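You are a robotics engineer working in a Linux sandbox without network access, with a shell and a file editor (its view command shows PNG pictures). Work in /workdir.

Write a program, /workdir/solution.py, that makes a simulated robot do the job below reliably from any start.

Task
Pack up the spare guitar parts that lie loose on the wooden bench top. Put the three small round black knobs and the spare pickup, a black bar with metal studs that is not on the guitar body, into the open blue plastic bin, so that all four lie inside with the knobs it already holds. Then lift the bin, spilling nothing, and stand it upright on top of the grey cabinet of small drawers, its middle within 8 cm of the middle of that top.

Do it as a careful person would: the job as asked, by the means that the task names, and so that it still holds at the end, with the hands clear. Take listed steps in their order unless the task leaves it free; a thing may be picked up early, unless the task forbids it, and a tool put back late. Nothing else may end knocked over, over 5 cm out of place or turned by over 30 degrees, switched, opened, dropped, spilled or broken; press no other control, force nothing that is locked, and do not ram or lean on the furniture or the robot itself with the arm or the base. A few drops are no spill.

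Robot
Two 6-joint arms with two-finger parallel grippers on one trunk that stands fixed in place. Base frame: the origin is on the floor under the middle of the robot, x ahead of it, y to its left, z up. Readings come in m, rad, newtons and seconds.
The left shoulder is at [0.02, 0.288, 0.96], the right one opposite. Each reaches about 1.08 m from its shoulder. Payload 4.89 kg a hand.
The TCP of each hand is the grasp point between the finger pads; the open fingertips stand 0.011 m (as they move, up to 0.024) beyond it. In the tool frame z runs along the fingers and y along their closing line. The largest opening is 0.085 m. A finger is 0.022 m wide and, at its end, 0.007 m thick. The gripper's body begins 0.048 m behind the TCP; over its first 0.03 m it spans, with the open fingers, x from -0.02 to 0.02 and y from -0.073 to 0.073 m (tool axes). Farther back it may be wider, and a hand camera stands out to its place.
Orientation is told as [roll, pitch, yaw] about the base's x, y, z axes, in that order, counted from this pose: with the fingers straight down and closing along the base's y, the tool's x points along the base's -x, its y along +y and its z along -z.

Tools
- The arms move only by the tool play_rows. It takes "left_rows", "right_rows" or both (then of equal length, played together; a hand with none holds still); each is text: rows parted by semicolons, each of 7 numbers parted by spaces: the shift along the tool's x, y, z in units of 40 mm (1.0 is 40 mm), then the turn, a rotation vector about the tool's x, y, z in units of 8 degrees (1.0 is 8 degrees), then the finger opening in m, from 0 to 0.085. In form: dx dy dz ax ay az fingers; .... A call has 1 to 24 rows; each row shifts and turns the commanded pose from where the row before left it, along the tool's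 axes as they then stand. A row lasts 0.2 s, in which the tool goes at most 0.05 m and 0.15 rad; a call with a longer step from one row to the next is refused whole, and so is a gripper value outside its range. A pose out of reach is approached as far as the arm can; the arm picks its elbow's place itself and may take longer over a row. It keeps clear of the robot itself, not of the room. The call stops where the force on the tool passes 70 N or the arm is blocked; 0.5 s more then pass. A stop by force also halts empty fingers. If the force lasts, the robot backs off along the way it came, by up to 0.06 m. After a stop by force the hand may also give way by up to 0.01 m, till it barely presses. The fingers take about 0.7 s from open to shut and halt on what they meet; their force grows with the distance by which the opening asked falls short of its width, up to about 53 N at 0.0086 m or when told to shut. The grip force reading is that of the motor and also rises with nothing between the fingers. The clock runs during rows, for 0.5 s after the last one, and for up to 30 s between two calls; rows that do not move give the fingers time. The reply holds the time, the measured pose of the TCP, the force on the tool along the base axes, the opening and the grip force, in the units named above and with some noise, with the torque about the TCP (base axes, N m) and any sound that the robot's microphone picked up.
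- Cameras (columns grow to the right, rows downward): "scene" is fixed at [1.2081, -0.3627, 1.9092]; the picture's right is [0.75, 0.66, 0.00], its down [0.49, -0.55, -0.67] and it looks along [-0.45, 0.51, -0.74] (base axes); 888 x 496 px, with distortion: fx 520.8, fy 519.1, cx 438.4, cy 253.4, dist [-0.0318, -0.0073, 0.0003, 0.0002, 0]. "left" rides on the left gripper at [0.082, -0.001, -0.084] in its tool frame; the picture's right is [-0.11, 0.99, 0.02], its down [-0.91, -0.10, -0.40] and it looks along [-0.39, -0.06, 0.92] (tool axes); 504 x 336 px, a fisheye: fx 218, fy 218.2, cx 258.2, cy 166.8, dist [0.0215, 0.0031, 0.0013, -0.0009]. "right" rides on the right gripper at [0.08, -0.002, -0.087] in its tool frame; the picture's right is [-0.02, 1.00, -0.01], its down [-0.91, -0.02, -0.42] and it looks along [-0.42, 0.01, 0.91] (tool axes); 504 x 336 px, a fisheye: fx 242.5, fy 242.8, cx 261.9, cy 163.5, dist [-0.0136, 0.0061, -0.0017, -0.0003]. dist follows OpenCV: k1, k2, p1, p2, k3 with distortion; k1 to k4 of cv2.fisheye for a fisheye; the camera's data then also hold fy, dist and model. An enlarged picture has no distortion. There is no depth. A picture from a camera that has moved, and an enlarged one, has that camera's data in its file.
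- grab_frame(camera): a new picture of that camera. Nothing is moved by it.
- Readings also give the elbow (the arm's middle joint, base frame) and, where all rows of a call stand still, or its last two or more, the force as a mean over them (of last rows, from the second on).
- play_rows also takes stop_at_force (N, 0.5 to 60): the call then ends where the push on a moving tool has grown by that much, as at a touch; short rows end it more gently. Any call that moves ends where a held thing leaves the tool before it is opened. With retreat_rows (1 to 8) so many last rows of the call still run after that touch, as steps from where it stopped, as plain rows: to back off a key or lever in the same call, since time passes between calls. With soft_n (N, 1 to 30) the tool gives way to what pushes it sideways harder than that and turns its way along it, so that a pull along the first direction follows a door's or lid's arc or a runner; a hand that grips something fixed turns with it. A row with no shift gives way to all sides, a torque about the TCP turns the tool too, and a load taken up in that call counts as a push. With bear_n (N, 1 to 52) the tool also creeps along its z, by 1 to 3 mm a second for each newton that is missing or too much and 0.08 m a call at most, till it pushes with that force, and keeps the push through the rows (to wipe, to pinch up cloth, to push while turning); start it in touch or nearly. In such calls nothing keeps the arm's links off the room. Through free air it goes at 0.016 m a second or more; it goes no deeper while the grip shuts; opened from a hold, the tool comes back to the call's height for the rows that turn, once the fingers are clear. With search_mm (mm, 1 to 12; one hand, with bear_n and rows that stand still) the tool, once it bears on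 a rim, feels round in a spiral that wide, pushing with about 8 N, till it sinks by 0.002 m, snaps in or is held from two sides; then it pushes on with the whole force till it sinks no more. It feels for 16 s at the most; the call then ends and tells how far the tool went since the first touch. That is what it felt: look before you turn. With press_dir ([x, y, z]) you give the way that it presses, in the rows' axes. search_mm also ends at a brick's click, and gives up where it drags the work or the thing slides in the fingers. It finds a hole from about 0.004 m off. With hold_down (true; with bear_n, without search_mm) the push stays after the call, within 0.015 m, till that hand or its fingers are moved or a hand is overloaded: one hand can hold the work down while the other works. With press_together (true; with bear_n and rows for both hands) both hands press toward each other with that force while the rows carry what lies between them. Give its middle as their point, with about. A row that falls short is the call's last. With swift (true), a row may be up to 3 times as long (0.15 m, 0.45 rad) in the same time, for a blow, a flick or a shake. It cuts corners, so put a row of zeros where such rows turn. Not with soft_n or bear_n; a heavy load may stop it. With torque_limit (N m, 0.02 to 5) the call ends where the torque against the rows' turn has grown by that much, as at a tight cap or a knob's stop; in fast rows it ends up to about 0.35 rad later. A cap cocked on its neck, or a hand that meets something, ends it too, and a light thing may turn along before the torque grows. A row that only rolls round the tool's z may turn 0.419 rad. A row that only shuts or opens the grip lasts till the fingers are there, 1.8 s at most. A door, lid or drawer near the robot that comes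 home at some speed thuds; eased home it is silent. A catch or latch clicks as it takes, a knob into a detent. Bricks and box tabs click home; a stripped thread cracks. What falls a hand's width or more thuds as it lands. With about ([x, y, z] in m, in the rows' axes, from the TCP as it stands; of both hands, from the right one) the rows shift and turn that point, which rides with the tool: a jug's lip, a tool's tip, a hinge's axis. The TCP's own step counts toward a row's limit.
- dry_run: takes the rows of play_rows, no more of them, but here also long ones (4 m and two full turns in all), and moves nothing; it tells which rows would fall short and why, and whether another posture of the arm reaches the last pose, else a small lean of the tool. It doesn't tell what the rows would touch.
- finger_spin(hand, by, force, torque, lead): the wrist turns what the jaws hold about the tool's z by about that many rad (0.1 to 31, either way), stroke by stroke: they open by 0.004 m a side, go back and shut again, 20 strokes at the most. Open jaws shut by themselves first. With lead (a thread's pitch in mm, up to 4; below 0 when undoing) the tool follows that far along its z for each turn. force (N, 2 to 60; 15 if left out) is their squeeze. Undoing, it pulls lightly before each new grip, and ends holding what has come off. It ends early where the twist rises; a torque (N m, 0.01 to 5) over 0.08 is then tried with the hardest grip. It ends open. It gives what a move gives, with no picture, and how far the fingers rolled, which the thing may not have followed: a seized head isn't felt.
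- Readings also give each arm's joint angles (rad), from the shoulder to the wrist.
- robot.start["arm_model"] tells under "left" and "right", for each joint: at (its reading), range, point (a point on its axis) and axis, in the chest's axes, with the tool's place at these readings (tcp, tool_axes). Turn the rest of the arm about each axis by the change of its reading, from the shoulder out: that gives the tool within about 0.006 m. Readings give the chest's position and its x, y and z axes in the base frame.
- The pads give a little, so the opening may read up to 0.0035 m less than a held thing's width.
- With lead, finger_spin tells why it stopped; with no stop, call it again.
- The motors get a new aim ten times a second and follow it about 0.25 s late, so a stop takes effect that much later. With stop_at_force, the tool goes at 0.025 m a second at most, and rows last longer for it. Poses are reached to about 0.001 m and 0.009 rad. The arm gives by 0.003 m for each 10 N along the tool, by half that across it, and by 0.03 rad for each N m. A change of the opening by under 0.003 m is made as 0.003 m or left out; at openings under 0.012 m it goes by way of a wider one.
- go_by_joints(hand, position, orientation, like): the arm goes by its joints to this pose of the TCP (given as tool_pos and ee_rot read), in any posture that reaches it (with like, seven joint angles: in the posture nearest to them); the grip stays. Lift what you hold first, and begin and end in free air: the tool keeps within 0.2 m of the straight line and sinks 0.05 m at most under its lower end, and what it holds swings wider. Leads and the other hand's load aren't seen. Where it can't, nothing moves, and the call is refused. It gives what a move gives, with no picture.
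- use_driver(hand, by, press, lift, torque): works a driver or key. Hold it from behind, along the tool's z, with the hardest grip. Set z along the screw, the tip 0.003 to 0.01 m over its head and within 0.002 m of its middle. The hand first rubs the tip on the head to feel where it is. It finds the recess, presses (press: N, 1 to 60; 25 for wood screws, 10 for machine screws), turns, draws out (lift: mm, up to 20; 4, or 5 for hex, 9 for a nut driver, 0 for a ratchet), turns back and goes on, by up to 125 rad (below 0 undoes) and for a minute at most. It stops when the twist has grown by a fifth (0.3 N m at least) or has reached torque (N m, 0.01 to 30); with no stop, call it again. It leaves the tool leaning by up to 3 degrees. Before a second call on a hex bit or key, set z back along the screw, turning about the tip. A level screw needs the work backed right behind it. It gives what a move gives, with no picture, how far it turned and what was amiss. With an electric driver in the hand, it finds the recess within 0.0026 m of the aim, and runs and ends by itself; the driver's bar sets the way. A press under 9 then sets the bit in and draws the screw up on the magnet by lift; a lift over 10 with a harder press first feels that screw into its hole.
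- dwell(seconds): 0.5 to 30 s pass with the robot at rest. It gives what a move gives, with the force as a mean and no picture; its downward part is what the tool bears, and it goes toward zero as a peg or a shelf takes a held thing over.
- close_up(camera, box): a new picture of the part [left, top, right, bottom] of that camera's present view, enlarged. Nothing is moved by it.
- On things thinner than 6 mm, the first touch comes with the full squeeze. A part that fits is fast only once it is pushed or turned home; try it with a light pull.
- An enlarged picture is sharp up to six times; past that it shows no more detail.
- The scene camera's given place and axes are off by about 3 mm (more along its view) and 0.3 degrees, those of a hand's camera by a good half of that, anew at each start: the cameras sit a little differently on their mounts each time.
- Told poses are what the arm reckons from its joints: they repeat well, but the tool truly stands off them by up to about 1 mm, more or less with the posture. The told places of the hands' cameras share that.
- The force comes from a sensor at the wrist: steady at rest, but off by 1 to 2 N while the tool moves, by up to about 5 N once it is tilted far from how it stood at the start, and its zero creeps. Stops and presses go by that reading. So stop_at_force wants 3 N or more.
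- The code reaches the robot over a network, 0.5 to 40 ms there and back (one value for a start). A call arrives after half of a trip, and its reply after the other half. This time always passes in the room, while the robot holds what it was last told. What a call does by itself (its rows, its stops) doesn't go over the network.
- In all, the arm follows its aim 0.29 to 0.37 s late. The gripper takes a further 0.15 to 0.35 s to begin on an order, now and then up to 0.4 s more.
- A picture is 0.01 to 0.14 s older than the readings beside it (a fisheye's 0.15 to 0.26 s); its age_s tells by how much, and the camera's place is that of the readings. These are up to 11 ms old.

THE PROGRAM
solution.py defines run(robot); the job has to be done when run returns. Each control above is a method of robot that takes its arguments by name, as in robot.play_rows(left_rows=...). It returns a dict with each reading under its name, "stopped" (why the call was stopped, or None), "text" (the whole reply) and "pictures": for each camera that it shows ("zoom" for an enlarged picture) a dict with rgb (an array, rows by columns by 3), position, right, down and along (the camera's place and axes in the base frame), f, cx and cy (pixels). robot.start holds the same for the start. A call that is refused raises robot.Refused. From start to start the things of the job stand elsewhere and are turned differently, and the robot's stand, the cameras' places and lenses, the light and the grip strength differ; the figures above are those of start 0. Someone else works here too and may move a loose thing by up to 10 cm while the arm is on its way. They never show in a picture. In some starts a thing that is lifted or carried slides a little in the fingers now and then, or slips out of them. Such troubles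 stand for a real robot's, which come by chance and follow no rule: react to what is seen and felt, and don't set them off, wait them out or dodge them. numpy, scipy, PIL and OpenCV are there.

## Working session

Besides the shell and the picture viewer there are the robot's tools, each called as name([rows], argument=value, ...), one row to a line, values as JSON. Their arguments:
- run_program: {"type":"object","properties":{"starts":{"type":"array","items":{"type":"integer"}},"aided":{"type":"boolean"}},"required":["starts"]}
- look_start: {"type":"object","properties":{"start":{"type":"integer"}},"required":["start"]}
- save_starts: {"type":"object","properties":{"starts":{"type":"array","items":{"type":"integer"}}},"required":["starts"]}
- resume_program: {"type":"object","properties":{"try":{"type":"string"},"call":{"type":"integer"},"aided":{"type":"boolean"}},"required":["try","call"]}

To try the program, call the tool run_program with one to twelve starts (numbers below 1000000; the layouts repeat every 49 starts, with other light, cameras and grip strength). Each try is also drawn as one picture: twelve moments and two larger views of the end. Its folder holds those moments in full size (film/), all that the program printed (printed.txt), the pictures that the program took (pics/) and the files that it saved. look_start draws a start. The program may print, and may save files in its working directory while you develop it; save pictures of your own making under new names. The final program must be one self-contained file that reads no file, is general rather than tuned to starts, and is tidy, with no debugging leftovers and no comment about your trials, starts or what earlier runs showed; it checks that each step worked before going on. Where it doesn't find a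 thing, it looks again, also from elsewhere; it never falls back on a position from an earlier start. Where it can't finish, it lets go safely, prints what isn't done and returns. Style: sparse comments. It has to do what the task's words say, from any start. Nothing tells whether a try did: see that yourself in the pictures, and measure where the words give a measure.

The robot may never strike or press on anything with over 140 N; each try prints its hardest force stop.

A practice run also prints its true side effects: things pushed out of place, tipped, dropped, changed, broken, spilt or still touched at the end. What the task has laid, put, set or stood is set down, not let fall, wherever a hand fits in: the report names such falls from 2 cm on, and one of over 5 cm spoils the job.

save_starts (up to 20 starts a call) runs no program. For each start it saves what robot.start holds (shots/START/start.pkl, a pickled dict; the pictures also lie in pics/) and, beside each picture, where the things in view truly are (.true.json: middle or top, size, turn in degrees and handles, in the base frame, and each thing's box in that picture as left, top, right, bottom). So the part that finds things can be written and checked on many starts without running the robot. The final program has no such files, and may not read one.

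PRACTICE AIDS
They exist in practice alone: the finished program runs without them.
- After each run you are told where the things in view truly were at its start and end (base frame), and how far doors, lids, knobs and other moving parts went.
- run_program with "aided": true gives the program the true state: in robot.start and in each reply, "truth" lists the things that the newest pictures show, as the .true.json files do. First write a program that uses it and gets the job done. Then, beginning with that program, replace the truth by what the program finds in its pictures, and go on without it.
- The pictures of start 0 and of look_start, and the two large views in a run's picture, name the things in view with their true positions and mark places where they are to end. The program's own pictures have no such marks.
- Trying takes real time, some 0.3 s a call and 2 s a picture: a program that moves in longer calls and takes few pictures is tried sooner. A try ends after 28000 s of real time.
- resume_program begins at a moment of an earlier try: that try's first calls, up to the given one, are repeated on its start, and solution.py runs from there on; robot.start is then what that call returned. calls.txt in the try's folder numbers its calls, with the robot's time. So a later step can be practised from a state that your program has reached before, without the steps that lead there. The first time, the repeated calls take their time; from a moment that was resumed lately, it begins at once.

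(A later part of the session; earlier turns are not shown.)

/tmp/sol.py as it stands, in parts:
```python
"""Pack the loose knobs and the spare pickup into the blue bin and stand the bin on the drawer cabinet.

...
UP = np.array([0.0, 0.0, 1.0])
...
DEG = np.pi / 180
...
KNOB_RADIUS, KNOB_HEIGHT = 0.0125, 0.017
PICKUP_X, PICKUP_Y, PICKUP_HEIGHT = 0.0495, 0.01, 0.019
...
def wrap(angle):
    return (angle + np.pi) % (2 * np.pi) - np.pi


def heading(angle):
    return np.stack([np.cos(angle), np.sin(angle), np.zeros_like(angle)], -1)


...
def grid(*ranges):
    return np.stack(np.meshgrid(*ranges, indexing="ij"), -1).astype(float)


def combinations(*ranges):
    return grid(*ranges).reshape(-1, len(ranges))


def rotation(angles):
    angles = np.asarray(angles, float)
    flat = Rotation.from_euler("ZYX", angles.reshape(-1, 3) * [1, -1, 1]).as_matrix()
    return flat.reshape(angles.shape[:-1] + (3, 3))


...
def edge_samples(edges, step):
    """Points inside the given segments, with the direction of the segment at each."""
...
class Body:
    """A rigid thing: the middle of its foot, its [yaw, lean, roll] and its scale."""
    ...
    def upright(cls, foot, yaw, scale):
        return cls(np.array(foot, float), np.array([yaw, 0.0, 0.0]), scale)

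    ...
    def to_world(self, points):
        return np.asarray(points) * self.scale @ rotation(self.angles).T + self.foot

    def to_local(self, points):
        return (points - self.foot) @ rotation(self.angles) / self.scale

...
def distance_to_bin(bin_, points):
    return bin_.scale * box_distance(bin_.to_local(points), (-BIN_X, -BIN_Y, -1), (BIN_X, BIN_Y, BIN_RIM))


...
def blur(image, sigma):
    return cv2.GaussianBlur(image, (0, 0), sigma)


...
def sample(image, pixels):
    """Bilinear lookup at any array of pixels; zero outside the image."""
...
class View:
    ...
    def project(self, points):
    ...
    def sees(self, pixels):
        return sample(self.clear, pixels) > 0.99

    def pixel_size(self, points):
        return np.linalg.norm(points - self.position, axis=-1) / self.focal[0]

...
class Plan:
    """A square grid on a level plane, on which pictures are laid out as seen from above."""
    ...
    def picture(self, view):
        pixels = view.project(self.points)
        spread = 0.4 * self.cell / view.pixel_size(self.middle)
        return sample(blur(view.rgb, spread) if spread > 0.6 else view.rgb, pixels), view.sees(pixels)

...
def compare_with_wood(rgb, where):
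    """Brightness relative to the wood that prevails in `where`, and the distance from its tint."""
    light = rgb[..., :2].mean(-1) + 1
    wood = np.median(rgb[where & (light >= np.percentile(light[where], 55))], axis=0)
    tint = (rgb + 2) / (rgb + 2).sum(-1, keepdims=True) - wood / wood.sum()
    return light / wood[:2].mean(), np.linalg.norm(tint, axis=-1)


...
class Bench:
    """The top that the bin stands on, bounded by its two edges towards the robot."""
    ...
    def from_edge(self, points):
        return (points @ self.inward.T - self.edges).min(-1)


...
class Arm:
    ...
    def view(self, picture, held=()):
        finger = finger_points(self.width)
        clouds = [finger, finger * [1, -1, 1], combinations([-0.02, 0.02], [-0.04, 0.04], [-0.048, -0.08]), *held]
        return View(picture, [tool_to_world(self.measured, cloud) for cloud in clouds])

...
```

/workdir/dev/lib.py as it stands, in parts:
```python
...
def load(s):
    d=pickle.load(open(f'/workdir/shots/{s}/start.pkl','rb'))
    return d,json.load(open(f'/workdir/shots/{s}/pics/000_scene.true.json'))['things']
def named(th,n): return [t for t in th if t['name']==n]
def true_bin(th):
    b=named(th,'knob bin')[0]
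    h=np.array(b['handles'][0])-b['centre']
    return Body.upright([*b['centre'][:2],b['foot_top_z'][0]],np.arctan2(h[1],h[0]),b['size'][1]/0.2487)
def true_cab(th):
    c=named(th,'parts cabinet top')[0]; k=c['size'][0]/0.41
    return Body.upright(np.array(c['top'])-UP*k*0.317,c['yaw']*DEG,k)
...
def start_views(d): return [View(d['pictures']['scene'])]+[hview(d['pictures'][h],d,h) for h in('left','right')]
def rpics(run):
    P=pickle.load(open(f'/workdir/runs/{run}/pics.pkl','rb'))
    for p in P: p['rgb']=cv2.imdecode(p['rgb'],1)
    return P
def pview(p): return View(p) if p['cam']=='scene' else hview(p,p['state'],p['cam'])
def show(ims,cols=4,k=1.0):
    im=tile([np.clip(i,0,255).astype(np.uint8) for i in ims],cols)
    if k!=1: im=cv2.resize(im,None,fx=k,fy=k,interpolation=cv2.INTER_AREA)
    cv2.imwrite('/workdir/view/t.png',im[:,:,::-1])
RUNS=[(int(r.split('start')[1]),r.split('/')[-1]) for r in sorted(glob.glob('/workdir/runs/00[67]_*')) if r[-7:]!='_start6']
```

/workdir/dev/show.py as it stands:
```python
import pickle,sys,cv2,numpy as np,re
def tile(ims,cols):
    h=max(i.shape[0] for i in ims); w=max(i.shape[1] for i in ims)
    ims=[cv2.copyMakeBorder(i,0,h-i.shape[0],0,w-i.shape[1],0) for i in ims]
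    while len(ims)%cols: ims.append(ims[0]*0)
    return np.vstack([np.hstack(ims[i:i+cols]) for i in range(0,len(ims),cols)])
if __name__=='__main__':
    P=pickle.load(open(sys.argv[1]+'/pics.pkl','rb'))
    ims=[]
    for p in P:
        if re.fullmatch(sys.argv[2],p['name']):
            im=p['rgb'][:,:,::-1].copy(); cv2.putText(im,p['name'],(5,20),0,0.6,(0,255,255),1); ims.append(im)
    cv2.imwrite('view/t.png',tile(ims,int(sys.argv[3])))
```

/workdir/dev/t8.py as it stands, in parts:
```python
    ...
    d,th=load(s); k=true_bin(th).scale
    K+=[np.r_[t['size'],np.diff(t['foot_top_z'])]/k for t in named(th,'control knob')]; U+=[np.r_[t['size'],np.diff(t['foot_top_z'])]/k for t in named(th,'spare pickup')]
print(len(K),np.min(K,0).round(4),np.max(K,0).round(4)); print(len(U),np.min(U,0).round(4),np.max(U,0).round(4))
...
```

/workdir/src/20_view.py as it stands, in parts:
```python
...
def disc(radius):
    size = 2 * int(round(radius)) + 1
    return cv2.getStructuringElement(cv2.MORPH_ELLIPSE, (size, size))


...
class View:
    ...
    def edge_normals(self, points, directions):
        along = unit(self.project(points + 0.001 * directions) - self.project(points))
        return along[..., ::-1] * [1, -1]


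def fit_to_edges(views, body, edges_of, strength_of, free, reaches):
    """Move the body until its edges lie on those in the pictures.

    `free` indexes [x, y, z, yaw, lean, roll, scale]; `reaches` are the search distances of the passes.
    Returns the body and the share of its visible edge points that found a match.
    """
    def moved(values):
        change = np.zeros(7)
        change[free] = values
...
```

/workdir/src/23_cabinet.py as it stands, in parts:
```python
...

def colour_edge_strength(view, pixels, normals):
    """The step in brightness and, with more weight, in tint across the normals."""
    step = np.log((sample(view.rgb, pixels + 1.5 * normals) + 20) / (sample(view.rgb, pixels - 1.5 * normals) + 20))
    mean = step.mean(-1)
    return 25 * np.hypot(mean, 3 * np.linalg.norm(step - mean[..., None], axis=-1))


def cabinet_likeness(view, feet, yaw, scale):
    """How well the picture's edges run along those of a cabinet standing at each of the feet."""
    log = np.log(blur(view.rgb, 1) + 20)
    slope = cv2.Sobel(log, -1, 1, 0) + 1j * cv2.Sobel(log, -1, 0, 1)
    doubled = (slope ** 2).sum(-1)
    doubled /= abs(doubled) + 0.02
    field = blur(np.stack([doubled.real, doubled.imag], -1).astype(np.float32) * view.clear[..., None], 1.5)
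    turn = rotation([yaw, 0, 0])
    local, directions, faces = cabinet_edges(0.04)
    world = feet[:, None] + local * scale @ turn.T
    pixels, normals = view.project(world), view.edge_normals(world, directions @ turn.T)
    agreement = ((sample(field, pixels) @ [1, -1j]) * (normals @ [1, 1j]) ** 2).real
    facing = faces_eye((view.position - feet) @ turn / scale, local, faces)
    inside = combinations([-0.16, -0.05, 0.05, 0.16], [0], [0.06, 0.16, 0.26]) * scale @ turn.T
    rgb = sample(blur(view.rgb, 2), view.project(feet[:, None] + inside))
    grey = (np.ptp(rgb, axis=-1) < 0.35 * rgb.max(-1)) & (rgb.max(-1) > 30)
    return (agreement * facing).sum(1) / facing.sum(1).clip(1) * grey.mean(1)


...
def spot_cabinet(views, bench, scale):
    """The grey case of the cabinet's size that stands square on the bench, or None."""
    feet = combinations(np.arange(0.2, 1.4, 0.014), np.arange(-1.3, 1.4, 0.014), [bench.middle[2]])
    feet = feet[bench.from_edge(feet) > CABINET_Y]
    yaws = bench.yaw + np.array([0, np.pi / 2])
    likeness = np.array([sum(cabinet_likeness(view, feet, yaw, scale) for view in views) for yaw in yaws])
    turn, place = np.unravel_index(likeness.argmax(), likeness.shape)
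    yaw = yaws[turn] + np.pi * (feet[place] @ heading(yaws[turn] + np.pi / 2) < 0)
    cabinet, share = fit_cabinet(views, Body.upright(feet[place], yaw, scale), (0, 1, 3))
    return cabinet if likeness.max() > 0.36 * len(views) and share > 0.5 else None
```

View /workdir/view/t.png

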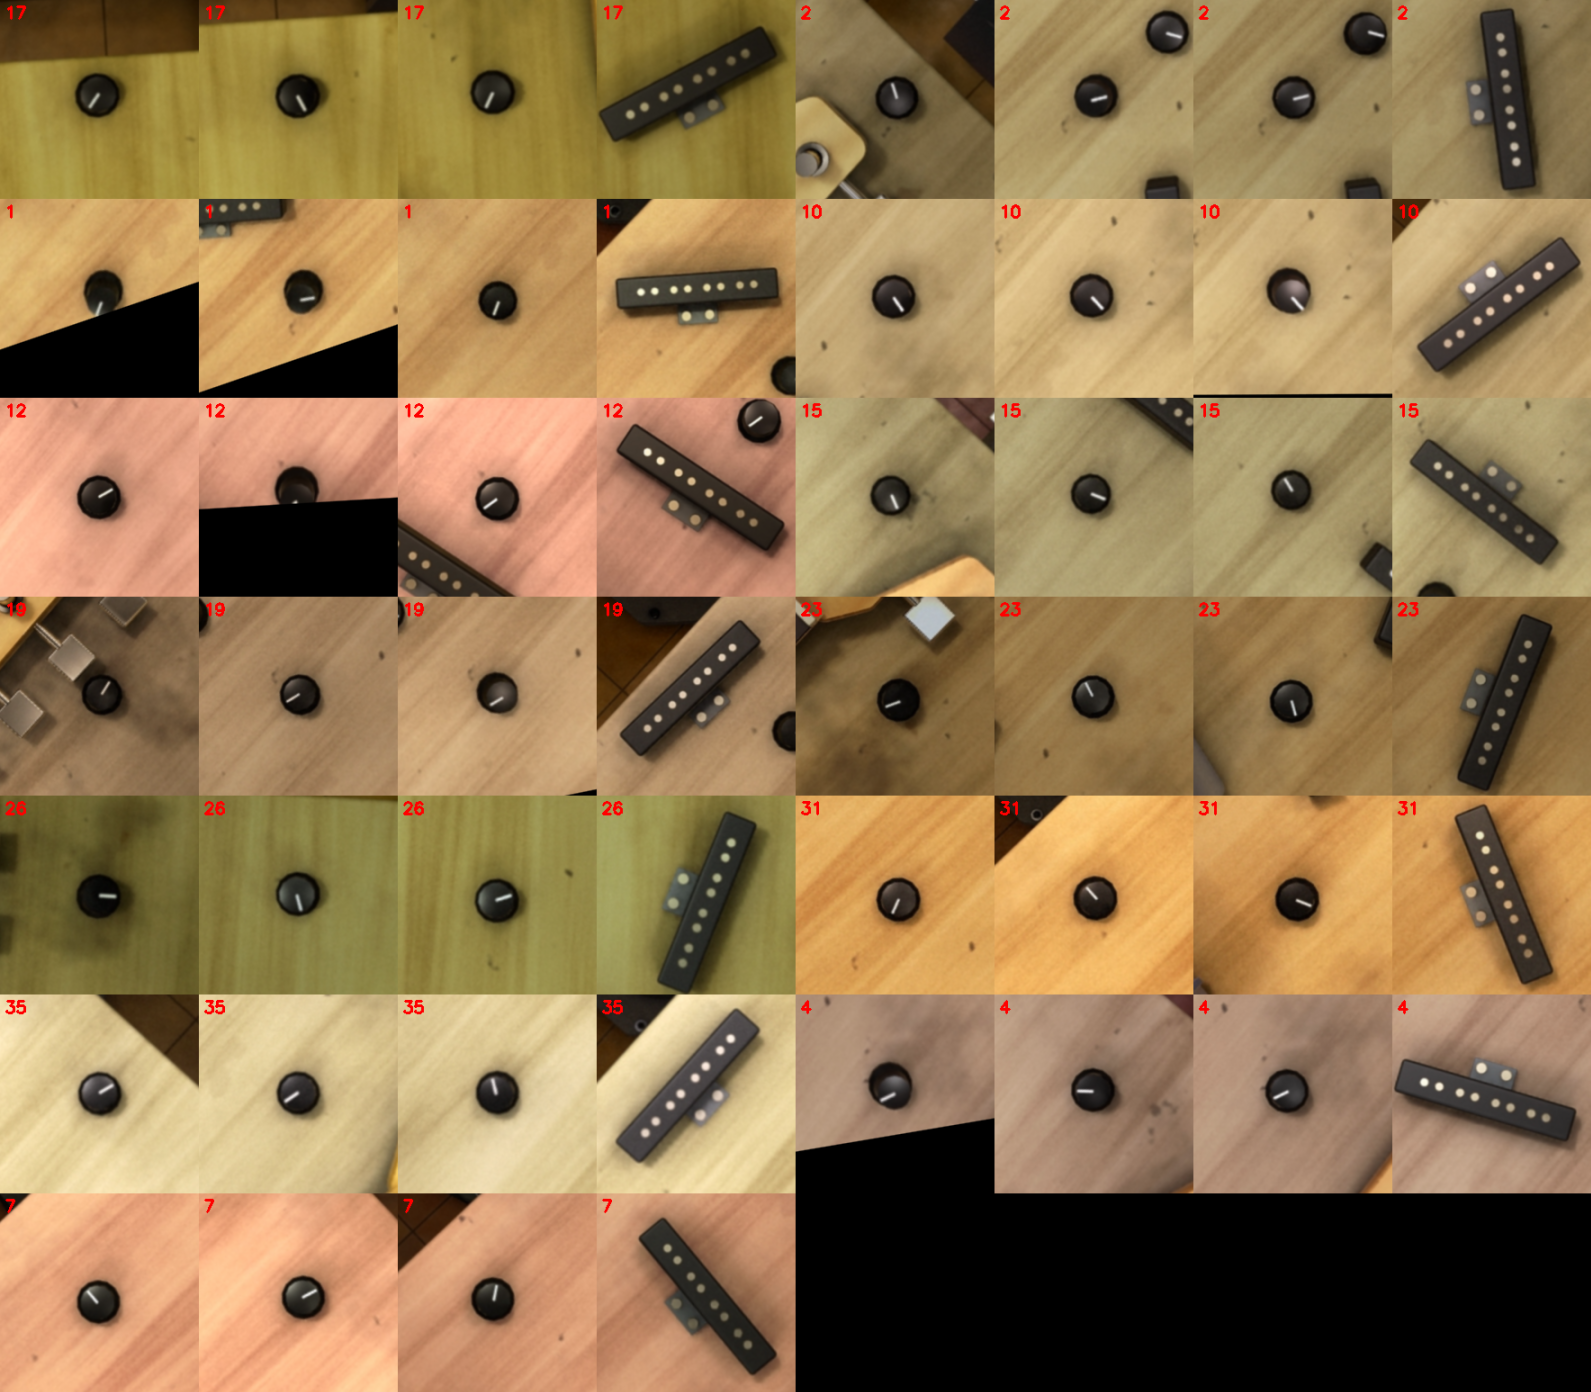

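```bash
cd /workdir && cat > src/24_parts.py <<'EOF'
# ---------------------------------------------------------------- seeing the loose parts

Part = namedtuple("Part", "kind body contrast marked")


def part_outline(kind):
    """Points round the part at half its height, with their outward normals."""
    if kind == "knob":
        normals = heading(np.arange(16) * np.pi / 8)
        return normals * KNOB_RADIUS + UP * KNOB_HEIGHT / 2, normals
    sides = combinations(np.linspace(-0.85, 0.85, 6), [-1, 1], [1])
    ends = combinations([-1, 1], [-0.3, 0, 0.3], [1])
    points = np.vstack([sides, ends]) * [PICKUP_X, PICKUP_Y, PICKUP_HEIGHT / 2]
    return points, np.vstack([sides * [0, 1, 0], ends * [1, 0, 0]])


def log_light(view, near, detail):
    return blur(np.log(view.rgb[..., :2].mean(-1) + 15), max(0.3, detail / view.pixel_size(near)))


def outline_contrast(view, kind, feet, yaws, scale, gap, enough):
    """For each foot and yaw, how much of the part's outline is dark within and light without."""
    light = log_light(view, feet.mean(0), gap / 3)
    points, normals = part_outline(kind)
    scores = []
    for turn in rotation(np.outer(yaws, [1, 0, 0])):
        within, without = (view.project(feet[:, None] + (points * scale + side * gap * normals) @ turn.T)
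                           for side in (-0.8, 1.2))
        step = (sample(light, without) - sample(light, within)) * view.sees(within) * view.sees(without)
        scores.append(np.clip(step / enough, -1, 1).mean(1))
    return np.transpose(scores)


def marking(view, kind, body):
    """How clearly the part shows its white pointer line or its row of studs."""
    light = log_light(view, body.foot, 0)
    if kind == "knob":
        line = grid([0.003, 0.0055, 0.008], [0, -0.003, 0.003], [KNOB_HEIGHT])
        turns = rotation(np.outer(np.arange(0, 360, 8) * DEG, [1, 0, 0]))
        shifts = combinations([-0.0015, 0, 0.0015], [-0.0015, 0, 0.0015], [0])
        points = np.einsum("tij,abj->tabi", turns, line) + shifts[:, None, None, None]
        values = sample(light, view.project(body.to_world(points)))
        return (values[..., 0] - values[..., 1:].max(-1)).min(-1).max()
    rows = grid(np.linspace(-0.036, 0.036, 72), [0, -0.006, 0.006], [PICKUP_HEIGHT])
    values = sample(light, view.project(body.to_world(rows)))
    return (values[:, 0] - values[:, 1:].max(1)).reshape(6, -1).max(1).min()


def settle_part(view, kind, body):
    for reach in (0.004, 0.0015):
        steps = np.linspace(-reach, reach, 7)
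        feet = body.foot + combinations(steps, steps, [0])
        yaws = body.yaw + (steps * 20 if kind == "pickup" else np.zeros(1))
        scores = outline_contrast(view, kind, feet, yaws, body.scale, 0.002, 3)
        place, turn = np.unravel_index(scores.argmax(), scores.shape)
        body = Body.upright(feet[place], yaws[turn], body.scale)
    return body


def spot_parts(view, plan, allowed, scale):
    """Dark things of a part's outline that lie on wood, at the allowed cells of the plan."""
    rgb, seen = plan.picture(view)
    if (seen & allowed).sum() < 500:
        return []
    light, tint = compare_with_wood(rgb, seen & allowed)
    wood = (seen & (light > 0.45) & (tint < 0.06)).astype(np.float32)
    dark = blur(light, 0.004 / plan.cell) < 0.68
    feet = plan.points[seen & allowed & dark & (blur(wood, 0.02 / plan.cell) > 0.3)]
    parts = []
    for kind, yaws in (("pickup", np.arange(0, 180, 6) * DEG), ("knob", np.zeros(1))) if len(feet) else ():
        scores = outline_contrast(view, kind, feet, yaws, scale, 0.0045, 0.6)
        while scores.max() > 0.7:
            place, turn = np.unravel_index(scores.argmax(), scores.shape)
            body = settle_part(view, kind, Body.upright(feet[place], yaws[turn], scale))
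            parts.append(Part(kind, body, scores.max(), marking(view, kind, body)))
            scores[np.linalg.norm(feet - feet[place], axis=1) < (0.016 if kind == "knob" else 0.04)] = 0
    return parts


EOF
cd dev && cat > t9.py <<'EOF'
from lib import *
G=[];F=[];miss=0
for s,r in RUNS:
    d,th=load(s); tb=true_bin(th); P=rpics(r); B=Bench(start_views(d),tb); z0=tb.foot[2]
    for p in P:
        if not p['zoom'] or p['name'] not in('survey','control knob','spare pickup'): continue
        v=pview(p); ray=v.axes@np.r_[(np.array(p['rgb'].shape[1::-1])/2-v.centre)/v.focal,1]; aim=v.position+ray*(z0-v.position[2])/ray[2]
        sv=p['name']=='survey'
        plan=Plan(aim,0.3 if sv else 0.14,0.002); ok=(B.from_edge(plan.points)>-0.02)&(distance_to_bin(tb,plan.points)>0)
        t=time.time(); parts=spot_parts(v,plan,ok,tb.scale); t=time.time()-t
        T={'knob':named(th,'control knob'),'pickup':named(th,'spare pickup')}
        for q in parts:
            e=min(np.linalg.norm((q.body.foot-x['centre'])[:2]) for x in T[q.kind])
            im=Plan(q.body.foot+UP*0.01,0.03 if q.kind=='knob' else 0.06,0.0005 if q.kind=='knob' else 0.001).picture(v)[0].astype(np.uint8)
            cv2.putText(im,'%d %s %.2f %.2f'%(s,q.kind[0],q.contrast,q.marked),(2,12),0,0.42,(255,0,0),1)
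            (G if e<0.012 else F).append((q.kind,sv,q.contrast,q.marked,e,im))
        for k in T:
            for x in T[k]:
                c=np.array(x['centre'])
                if v.sees(v.project(c+(0.02 if k=='knob' else 0.05)*heading(np.arange(8.)))).all() and abs(c-aim).max()<(0.28 if sv else 0.12) and not any(q.kind==k and np.linalg.norm((q.body.foot-c)[:2])<0.012 for q in parts): print('miss',s,p['name'],k,(c-v.position).round(2))
print('time',t)
for k in('knob','pickup'):
    for sv in(True,False):
        for nm,X in(('true',G),('false',F)):
            A=np.array([x[2:5] for x in X if x[0]==k and x[1]==sv])
            if len(A): print(k,sv,nm,len(A),'contrast',np.percentile(A[:,0],[0,5,50,95,100]).round(2),'mark',np.percentile(A[:,1],[0,5,50,95,100]).round(2),'err',(np.percentile(A[:,2],[50,100])*1000).round(1))
show([x[5] for x in sorted(F,key=lambda x:-x[2]-x[3])[:36]]+[x[5] for x in sorted(G,key=lambda x:x[2]+x[3])[:24]],12)
EOF
python t9.py
```

```text
Traceback (most recent call last):
  File "/workdir/dev/t9.py", line 10, in <module>
    t=time.time(); parts=spot_parts(v,plan,ok,tb.scale); t=time.time()-t
                         ~~~~~~~~~~^^^^^^^^^^^^^^^^^^^^
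  File "/tmp/sol.py", line 574, in spot_parts
    parts.append(Part(kind, body, scores.max(), marking(view, kind, body)))
                                                ~~~~~~~^^^^^^^^^^^^^^^^^^
  File "/tmp/sol.py", line 540, in marking
    points = np.einsum("tij,abj->tabi", turns, line) + shifts[:, None, None, None]
             ~~~~~~~~~^^^^^^^^^^^^^^^^^^^^^^^^^^^^^^
ValueError: operand has more dimensions than subscripts given in einstein sum, but no '...' ellipsis provided to broadcast the extra dimensions.
```

View /workdir/view/t.png

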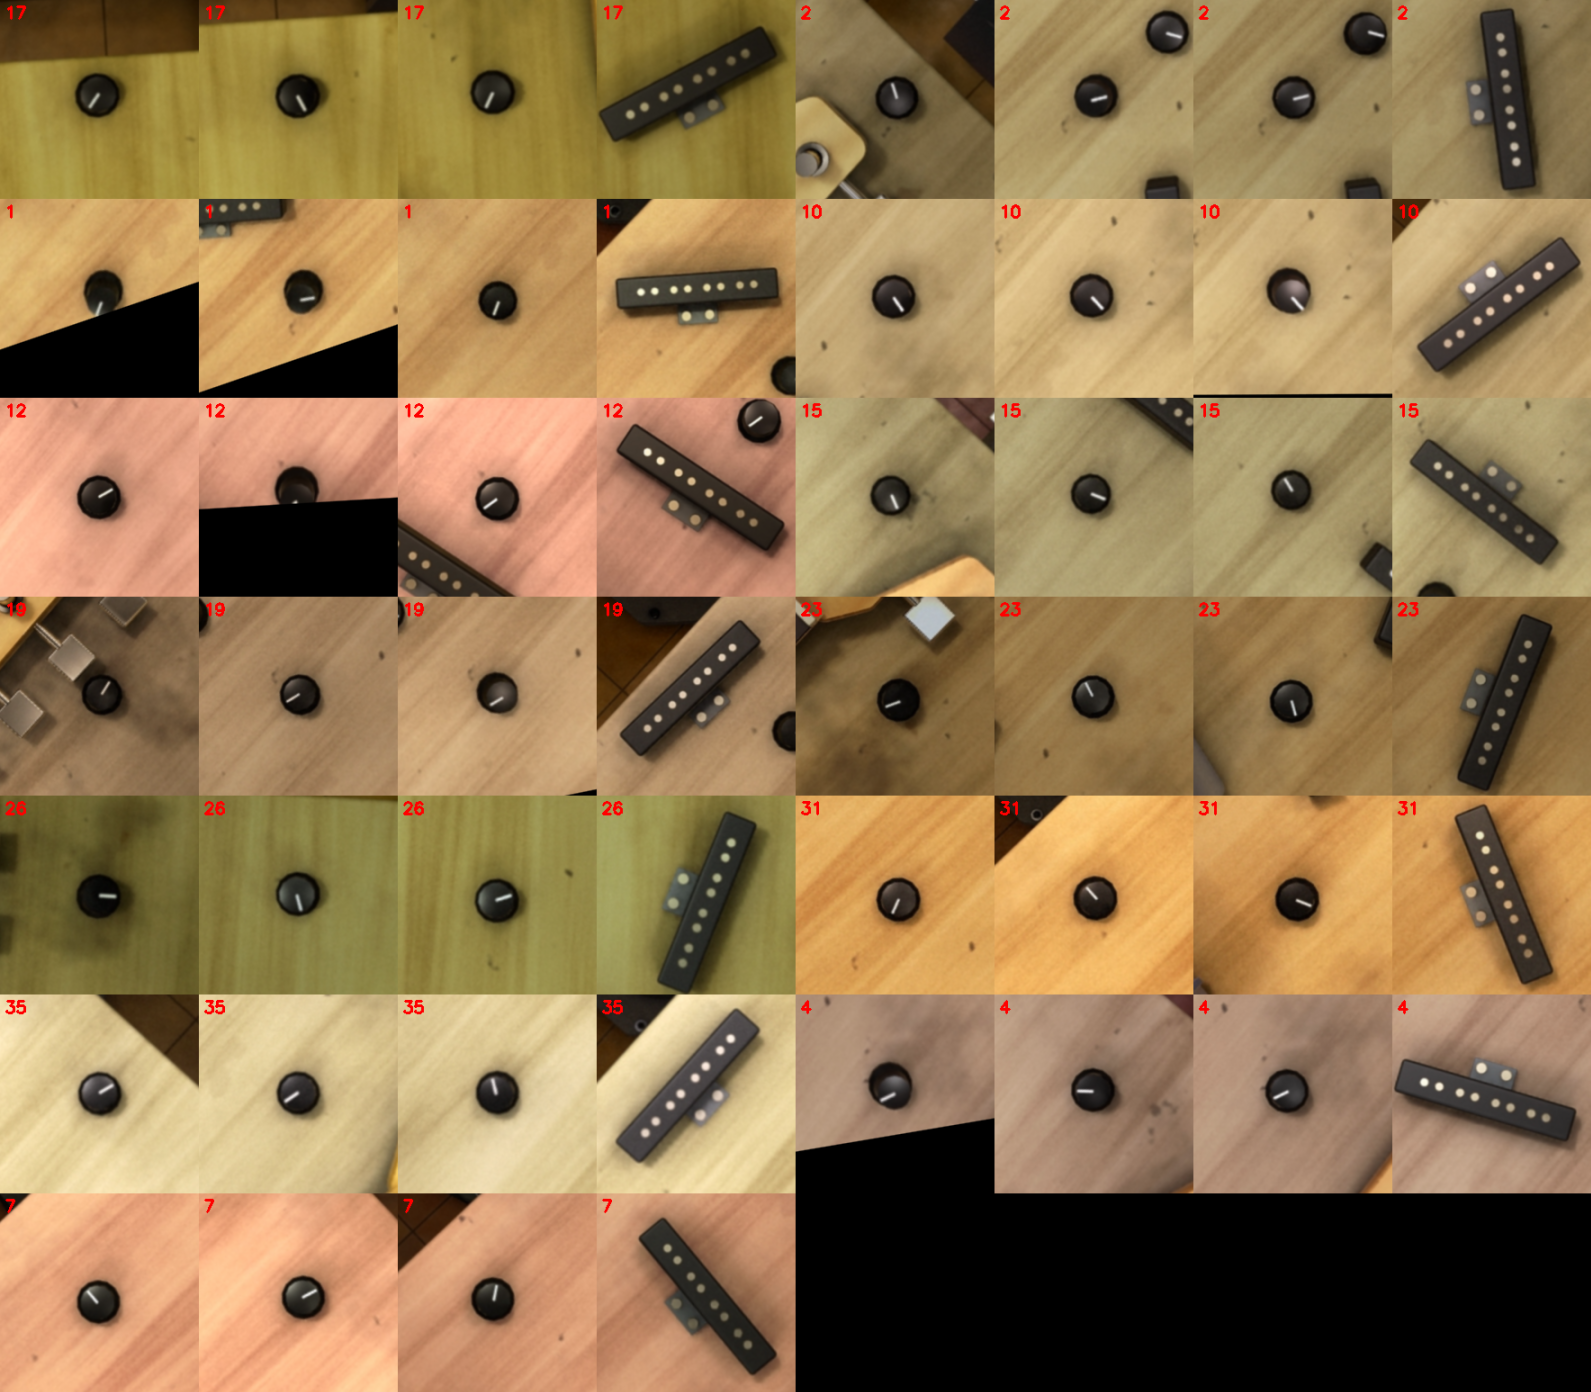

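```bash
cd /workdir && sed -i 's/\[0, -0.003, 0.003\], \[KNOB_HEIGHT\])/[0, -0.003, 0.003], [KNOB_HEIGHT])[:, :, 0]/; s/\[0, -0.006, 0.006\], \[PICKUP_HEIGHT\])/[0, -0.006, 0.006], [PICKUP_HEIGHT])[:, :, 0]/' src/24_parts.py && cd dev && python t9.py
```

```text
miss 26 survey pickup [-0.07 -0.23 -0.41]
time 0.13904619216918945
knob True true 90 contrast [0.7  0.77 0.95 1.   1.  ] mark [0.02 0.06 0.38 0.84 1.11] err [ 3.5 11.2]
knob True false 227 contrast [0.7  0.7  0.76 0.9  0.99] mark [-0.04 -0.02  0.01  0.34  0.55] err [169.1 656.6]
knob False true 77 contrast [0.71 0.78 1.   1.   1.  ] mark [0.04 0.07 1.19 1.71 2.08] err [2.4 9.3]
knob False false 68 contrast [0.7  0.71 0.77 0.92 1.  ] mark [-0.02 -0.    0.22  0.56  0.63] err [ 84.9 239.5]
pickup True true 31 contrast [0.78 0.81 0.89 1.   1.  ] mark [-0.98 -0.57  0.81  1.04  1.15] err [ 7.7 11.2]
pickup True false 49 contrast [0.7  0.71 0.77 0.95 1.  ] mark [-1.   -0.87 -0.22  0.53  0.59] err [311.8 709.1]
pickup False true 23 contrast [0.72 0.84 0.99 1.   1.  ] mark [-0.05  0.02  0.93  1.16  1.24] err [ 5.8 11. ]
pickup False false 5 contrast [0.71 0.71 0.78 0.87 0.9 ] mark [-0.42 -0.37 -0.16 -0.03 -0.01] err [337.6 368.2]
```

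View /workdir/view/t.png

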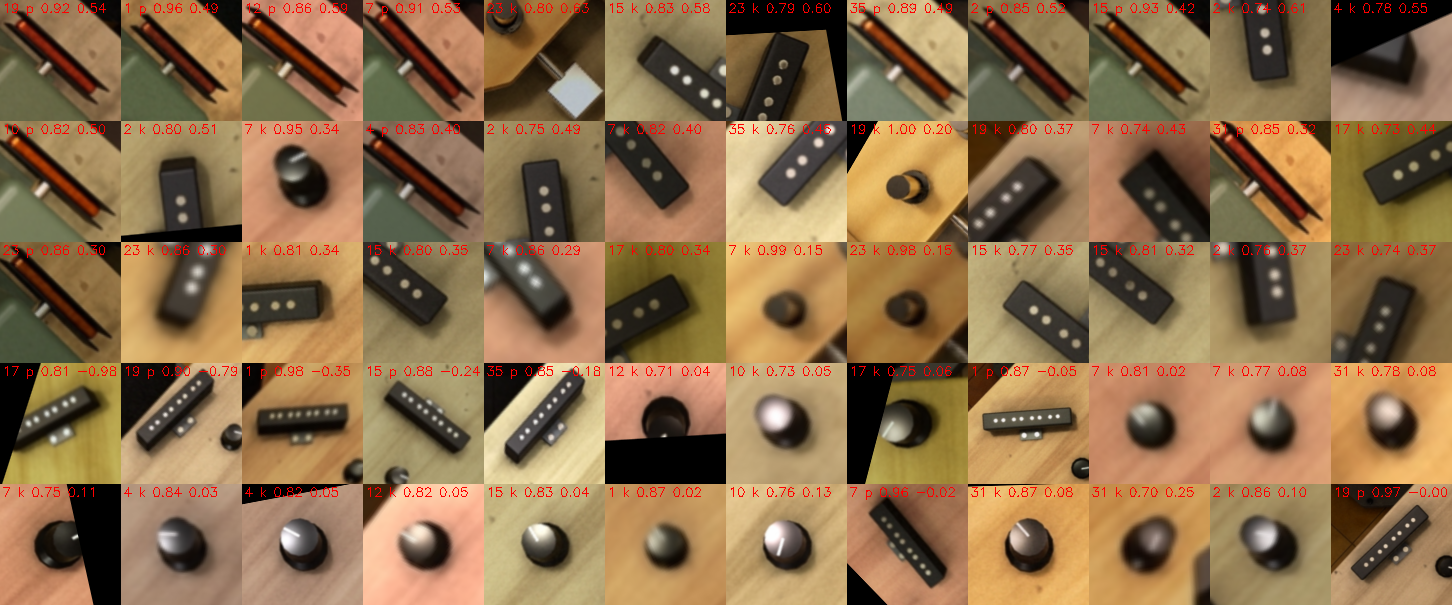

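```bash
cd /workdir && python - <<'EOF'
p='src/24_parts.py'; s=open(p).read()
s=s.replace('''def log_light(view, near, detail):
    return blur(np.log(view.rgb[..., :2].mean(-1) + 15), max(0.3, detail / view.pixel_size(near)))


''','')
s=s.replace('''is dark within and light without."""
    light = log_light(view, feet.mean(0), gap / 3)
''','''is black or grey within and wood without."""
    warmth = np.log((view.rgb[..., :2].max(-1) - 0.8 * view.rgb[..., 2]).clip(0) + 8)
    warmth = blur(warmth, max(0.3, gap / 3 / view.pixel_size(feet.mean(0))))
''').replace("(sample(light, without) - sample(light, within))","(sample(warmth, without) - sample(warmth, within))")
s=s.replace("light = log_light(view, body.foot, 0)","light = np.log(view.rgb.mean(-1) + 15)")
s=s.replace('''    rows = grid(np.linspace(-0.036, 0.036, 72), [0, -0.006, 0.006], [PICKUP_HEIGHT])[:, :, 0]
    values = sample(light, view.project(body.to_world(rows)))
    return (values[:, 0] - values[:, 1:].max(1)).reshape(6, -1).max(1).min()
''','''    rows = grid(np.linspace(-0.036, 0.036, 72), np.linspace(-0.004, 0.004, 7), [PICKUP_HEIGHT])
    values = sample(light, view.project(body.to_world(rows))).reshape(6, 12, -1)
    return np.ptp(values, axis=1).min(0).max()
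''')
s=s.replace('''        while scores.max() > 0.7:
''','''        for pickup in parts:
            scores[(abs(pickup.body.to_local(feet)) < [PICKUP_X, PICKUP_Y + 0.003, 1]).all(1)] = 0
        while scores.max() > 0.7:
''')
open(p,'w').write(s)
p='dev/t9.py'; s=open(p).read()
s=s.replace("        for q in parts:\n","        for q in parts:\n            if not sv and np.linalg.norm((q.body.foot-v.position)[:2])>0.085: continue\n").replace("e<0.012","e<0.016").replace("<0.012 for","<0.016 for")
s=s.replace("show([x[5] for x in sorted(F,key=lambda x:-x[2]-x[3])[:36]]+[x[5] for x in sorted(G,key=lambda x:x[2]+x[3])[:24]],12)","show([x[5] for x in sorted(F,key=lambda x:-x[2]-x[3])[:24]]+[x[5] for x in sorted(G,key=lambda x:x[2]+x[3]) if not x[1]][:12],12)")
open(p,'w').write(s)
EOF
cd dev; python t9.py
```

```text
miss 23 survey knob [ 0.07 -0.1  -0.41]
time 0.15953922271728516
knob True true 92 contrast [0.71 0.93 1.   1.   1.  ] mark [0.02 0.07 0.43 0.93 1.29] err [ 3.4 15.9]
knob True false 138 contrast [0.7  0.7  0.8  0.96 0.99] mark [-0.05 -0.02  0.01  0.18  0.37] err [168.6 612. ]
knob False true 49 contrast [0.98 1.   1.   1.   1.  ] mark [0.15 0.75 1.29 1.77 2.09] err [1.9 5. ]
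knob False false 8 contrast [0.77 0.77 0.84 0.98 1.  ] mark [-0.01 -0.01  0.03  0.42  0.48] err [64.1 98.9]
pickup True true 33 contrast [0.77 0.86 1.   1.   1.  ] mark [0.29 0.38 0.77 1.   1.09] err [ 7.4 14.8]
pickup True false 14 contrast [0.7  0.7  0.75 0.82 0.86] mark [0.03 0.04 0.08 0.25 0.39] err [326.6 635.6]
pickup False true 17 contrast [1. 1. 1. 1. 1.] mark [0.92 0.92 1.01 1.16 1.18] err [5.7 9.3]
pickup False false 2 contrast [0.74 0.74 0.75 0.75 0.75] mark [0.16 0.16 0.17 0.18 0.18] err [221.1 368.1]
```

```bash
cd /workdir && python - <<'EOF'
p='src/24_parts.py'; s=open(p).read()
s=s.replace('"kind body contrast marked"','"kind body score"').replace("scores.max(), marking(view, kind, body)","scores.max() + marking(view, kind, body)").replace("scores.max() > 0.7:","scores.max() > 0.6:")
open(p,'w').write(s)
p='src/23_cabinet.py'; s=open(p).read()
i=s.index('def colour_edge_strength'); j=s.index('def cabinet_likeness')
ce=s[i:j]; open(p,'w').write(s[:i]+s[j:])
p='src/20_view.py'; s=open(p).read()
s=s.replace('def fit_to_edges',ce+'def fit_to_edges'); open(p,'w').write(s)
EOF
cat > src/22_bench.py <<'EOF'
# ---------------------------------------------------------------- seeing the bench

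class Plan:
    """A square grid on a level plane, on which pictures are laid out as seen from above."""

    def __init__(self, middle, half, cell):
        self.middle, self.cell, self.count = np.array(middle, float), cell, int(half / cell)
        steps = np.arange(-self.count, self.count + 1) * cell
        self.points = grid(steps, steps, [0])[:, :, 0] + self.middle

    def picture(self, view):
        pixels = view.project(self.points)
        spread = 0.4 * self.cell / view.pixel_size(self.middle)
        return sample(blur(view.rgb, spread) if spread > 0.6 else view.rgb, pixels), view.sees(pixels)

    def lookup(self, values, points):
        cells = (points - self.middle)[..., 1::-1] / self.cell + self.count
        return sample(values.astype(np.float32), cells)

    def room(self, free):
        """The distance to the nearest cell that is not free; negative inside such cells."""
        return self.cell * (ndimage.distance_transform_edt(free) - ndimage.distance_transform_edt(~free))


def large_patches(mask, cells):
    labels, _ = ndimage.label(mask)
    return (labels > 0) & (np.bincount(labels.ravel())[labels] >= cells)


def compare_with_wood(rgb, where):
    """Brightness relative to the wood that prevails in `where`, and the distance from its tint."""
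    light = rgb[..., :2].mean(-1) + 1
    wood = np.median(rgb[where & (light >= np.percentile(light[where], 55))], axis=0)
    tint = (rgb + 2) / (rgb + 2).sum(-1, keepdims=True) - wood / wood.sum()
    return light / wood[:2].mean(), np.linalg.norm(tint, axis=-1)


def wood_in(view, plan, where):
    rgb, seen = plan.picture(view)
    if (seen & where).sum() < 1500:
        return np.zeros_like(seen)
    light, tint = compare_with_wood(rgb, seen & where)
    return seen & (light > 0.6) & (light < 1.5) & (tint < 0.045)


def corner_contour(view, corner):
    local, directions = edge_samples([[(0, 0, 0), (0.3, 0, 0)], [(0, 0, 0), (0, 0.3, 0)]], 0.008)
    return local, view.edge_normals(corner.to_world(local), directions @ rotation(corner.angles).T)


def spot_corner(views, bin_):
    """The corner, next to the robot, of the top that the bin stands on; its x and y run along the edges."""
    plan = Plan(bin_.foot, 0.95, 0.005)
    near_bin = np.linalg.norm(plan.points - bin_.foot, axis=-1) < 0.4
    near_robot = np.linalg.norm(plan.points[..., :2], axis=-1) < np.linalg.norm(bin_.foot[:2]) + 0.25
    wood = (np.sum([wood_in(view, plan, near_bin) for view in views], axis=0) >= 2) & near_robot
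    points = plan.points[large_patches(ndimage.binary_opening(wood, disc(3)), 1200)]
    if len(points) < 2000:
        return None

    def edge(angle):
        depth = points @ heading(angle)
        start = np.percentile(depth, 0.3)
        return start * heading(angle), (abs(depth - start) < 0.012).sum()

    away = np.arctan2(points[:, 1].mean(), points[:, 0].mean())
    yaw = max(away + np.arange(-90, 0, 0.5) * DEG, key=lambda a: edge(a)[1] + edge(a + np.pi / 2)[1])
    corner = Body.upright(edge(yaw)[0] + edge(yaw + np.pi / 2)[0] + UP * bin_.foot[2], yaw, 1.0)
    return fit_to_edges(views, corner, corner_contour, colour_edge_strength, [0, 1, 3], (0.025, 0.012))[0]


class Bench:
    """The bench top, with a chart of where it was last seen to be bare."""

    def __init__(self, corner):
        self.corner, self.height = corner, corner.foot[2]
        self.chart = Plan(corner.to_world([0.35, 0.35, 0]), 0.85, 0.002)
        self.on_top = self.from_edge(self.chart.points) > 0
        self.bare = np.zeros_like(self.on_top)

    def from_edge(self, points):
        return self.corner.to_local(points)[..., :2].min(-1)

    def update(self, view):
        rgb, seen = self.chart.picture(view)
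        seen = ndimage.binary_erosion(seen, iterations=3)
        if (seen & self.on_top).sum() > 500:
            light, tint = compare_with_wood(rgb, seen & self.on_top)
            steps = cv2.morphologyEx(np.log(rgb + 15), cv2.MORPH_GRADIENT, disc(1)).max(-1)
            things = large_patches(seen & ((steps > 0.2) | (light < 0.35) | (tint > 0.08)), 40)
            self.bare[seen] = (self.on_top & ~things)[seen]

    def room(self):
        """A function that gives the distance from points to the nearest thing or edge."""
        distances = self.chart.room(self.bare)
        return lambda points: self.chart.lookup(distances, points)


EOF
sed -i 's/\[bench.middle\[2\]\]/[bench.height]/; s/yaws = bench.yaw + /yaws = bench.corner.yaw + /' src/23_cabinet.py
cd dev; cat > t10.py <<'EOF'
from lib import *
ims=[]
for s in range(39):
    d,th=load(s); tb=true_bin(th); c=true_cab(th); V=start_views(d)
    k=spot_corner(V,tb); k2=fit_to_edges(V[1:],k,corner_contour,colour_edge_strength,[0,1,3],(0.012,))[0]
    base=np.array([0.06,0.42,0.96])
    print(s,c.to_local(k.foot)[:2].round(3),'%.1f'%(wrap(k.yaw-c.yaw)/DEG),k.to_local(base).round(3),k2.to_local(base)[:2].round(3),end=' ||' if s%2==0 else '\n')
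for s,r in RUNS[:8]:
    d,th=load(s); tb=true_bin(th); P=rpics(r); B=Bench(spot_corner(start_views(d),tb)); im=np.zeros(B.bare.shape+(3,))
    for p in P:
        if p['zoom'] and p['name'] in('survey','control knob','spare pickup','bin'):
            v=pview(p); t=time.time(); B.update(v); t=time.time()-t; rgb,seen=B.chart.picture(v); im[seen]=rgb[seen]
    im[~B.bare]=im[~B.bare]*0.5+[0,0,100]
    ims.append(im[170:670,150:650])
print(t)
show(ims,4,0.8)
EOF
python t10.py
```

```text
0 [-0.263 -0.953] 0.3 [-0.314  0.078  0.129] [-0.313  0.079] ||1 [-0.261 -0.95 ] 0.5 [-0.271  0.072  0.147] [-0.27   0.073]
2 [-0.267 -0.954] 0.1 [-0.262  0.108  0.078] [-0.26   0.107] ||3 [-0.261 -0.951] 0.3 [-0.27   0.095  0.078] [-0.269  0.095]
4 [-0.259 -0.954] 0.4 [-0.23   0.104  0.056] [-0.23   0.105] ||5 [-0.258 -0.954] 0.6 [-0.292  0.071  0.163] [-0.291  0.07 ]
6 [-0.263 -0.954] 0.3 [-0.199  0.091  0.047] [-0.199  0.091] ||7 [-0.258 -0.95 ] 0.2 [-0.23   0.127  0.074] [-0.231  0.127]
8 [-0.266 -0.954] -0.4 [-0.215  0.132  0.053] [-0.214  0.132] ||9 [-0.266 -0.95 ] -0.2 [-0.192  0.094  0.057] [-0.191  0.095]
10 [-0.264 -0.954] 0.1 [-0.25   0.115  0.072] [-0.248  0.116] ||11 [-0.264 -0.951] 0.2 [-0.257  0.121  0.138] [-0.257  0.123]
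12 [-0.273 -0.95 ] -0.2 [-0.234  0.081  0.054] [-0.235  0.081] ||13 [-0.268 -0.953] -0.0 [-0.264  0.056  0.172] [-0.263  0.056]
14 [-0.272 -0.956] 0.0 [-0.248  0.128  0.065] [-0.248  0.127] ||15 [-0.276 -0.952] -0.4 [-0.25   0.067  0.131] [-0.249  0.067]
16 [-0.261 -0.956] 0.5 [-0.33   0.048  0.147] [-0.33   0.049] ||17 [-0.274 -0.955] 0.2 [-0.206  0.101  0.049] [-0.204  0.096]
18 [-0.266 -0.949] 0.2 [-0.235  0.064  0.152] [-0.237  0.066] ||19 [-0.266 -0.95 ] 0.4 [-0.226  0.054  0.129] [-0.227  0.055]
20 [-0.265 -0.954] 0.3 [-0.296  0.111  0.169] [-0.296  0.112] ||21 [-0.265 -0.952] 0.0 [-0.234  0.123  0.076] [-0.235  0.123]
22 [-0.262 -0.95 ] 0.2 [-0.268  0.113  0.068] [-0.267  0.115] ||23 [-0.272 -0.948] -0.3 [-0.226  0.102  0.085] [-0.227  0.102]
24 [-0.256 -0.953] 0.6 [-0.227  0.044  0.176] [-0.227  0.043] ||25 [-0.261 -0.951] 0.4 [-0.231  0.126  0.037] [-0.23   0.128]
26 [-0.258 -0.953] 0.4 [-0.269  0.18   0.041] [-0.269  0.181] ||27 [-0.257 -0.953] 0.5 [-0.311  0.077  0.182] [-0.312  0.079]
28 [-0.26  -0.954] 0.6 [-0.305  0.103  0.131] [-0.305  0.103] ||29 [-0.265 -0.951] 0.1 [-0.306  0.096  0.159] [-0.306  0.096]
30 [-0.266 -0.952] 0.1 [-0.328  0.061  0.16 ] [-0.327  0.061] ||31 [-0.258 -0.952] 0.5 [-0.238  0.112  0.056] [-0.239  0.114]
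32 [-0.261 -0.953] 0.2 [-0.226  0.154  0.087] [-0.225  0.154] ||33 [-0.273 -0.952] -0.2 [-0.25   0.11   0.051] [-0.249  0.112]
34 [-0.262 -0.952] 0.5 [-0.233  0.187  0.054] [-0.232  0.189] ||35 [-0.269 -0.954] -0.3 [-0.246  0.158  0.068] [-0.245  0.158]
36 [-0.263 -0.954] 0.2 [-0.229  0.099  0.052] [-0.229  0.1  ] ||37 [-0.272 -0.95 ] 0.1 [-0.289  0.128  0.163] [-0.29   0.129]
38 [-0.275 -0.948] -0.5 [-0.213  0.083  0.17 ] [-0.214  0.083] ||0.09632301330566406
```

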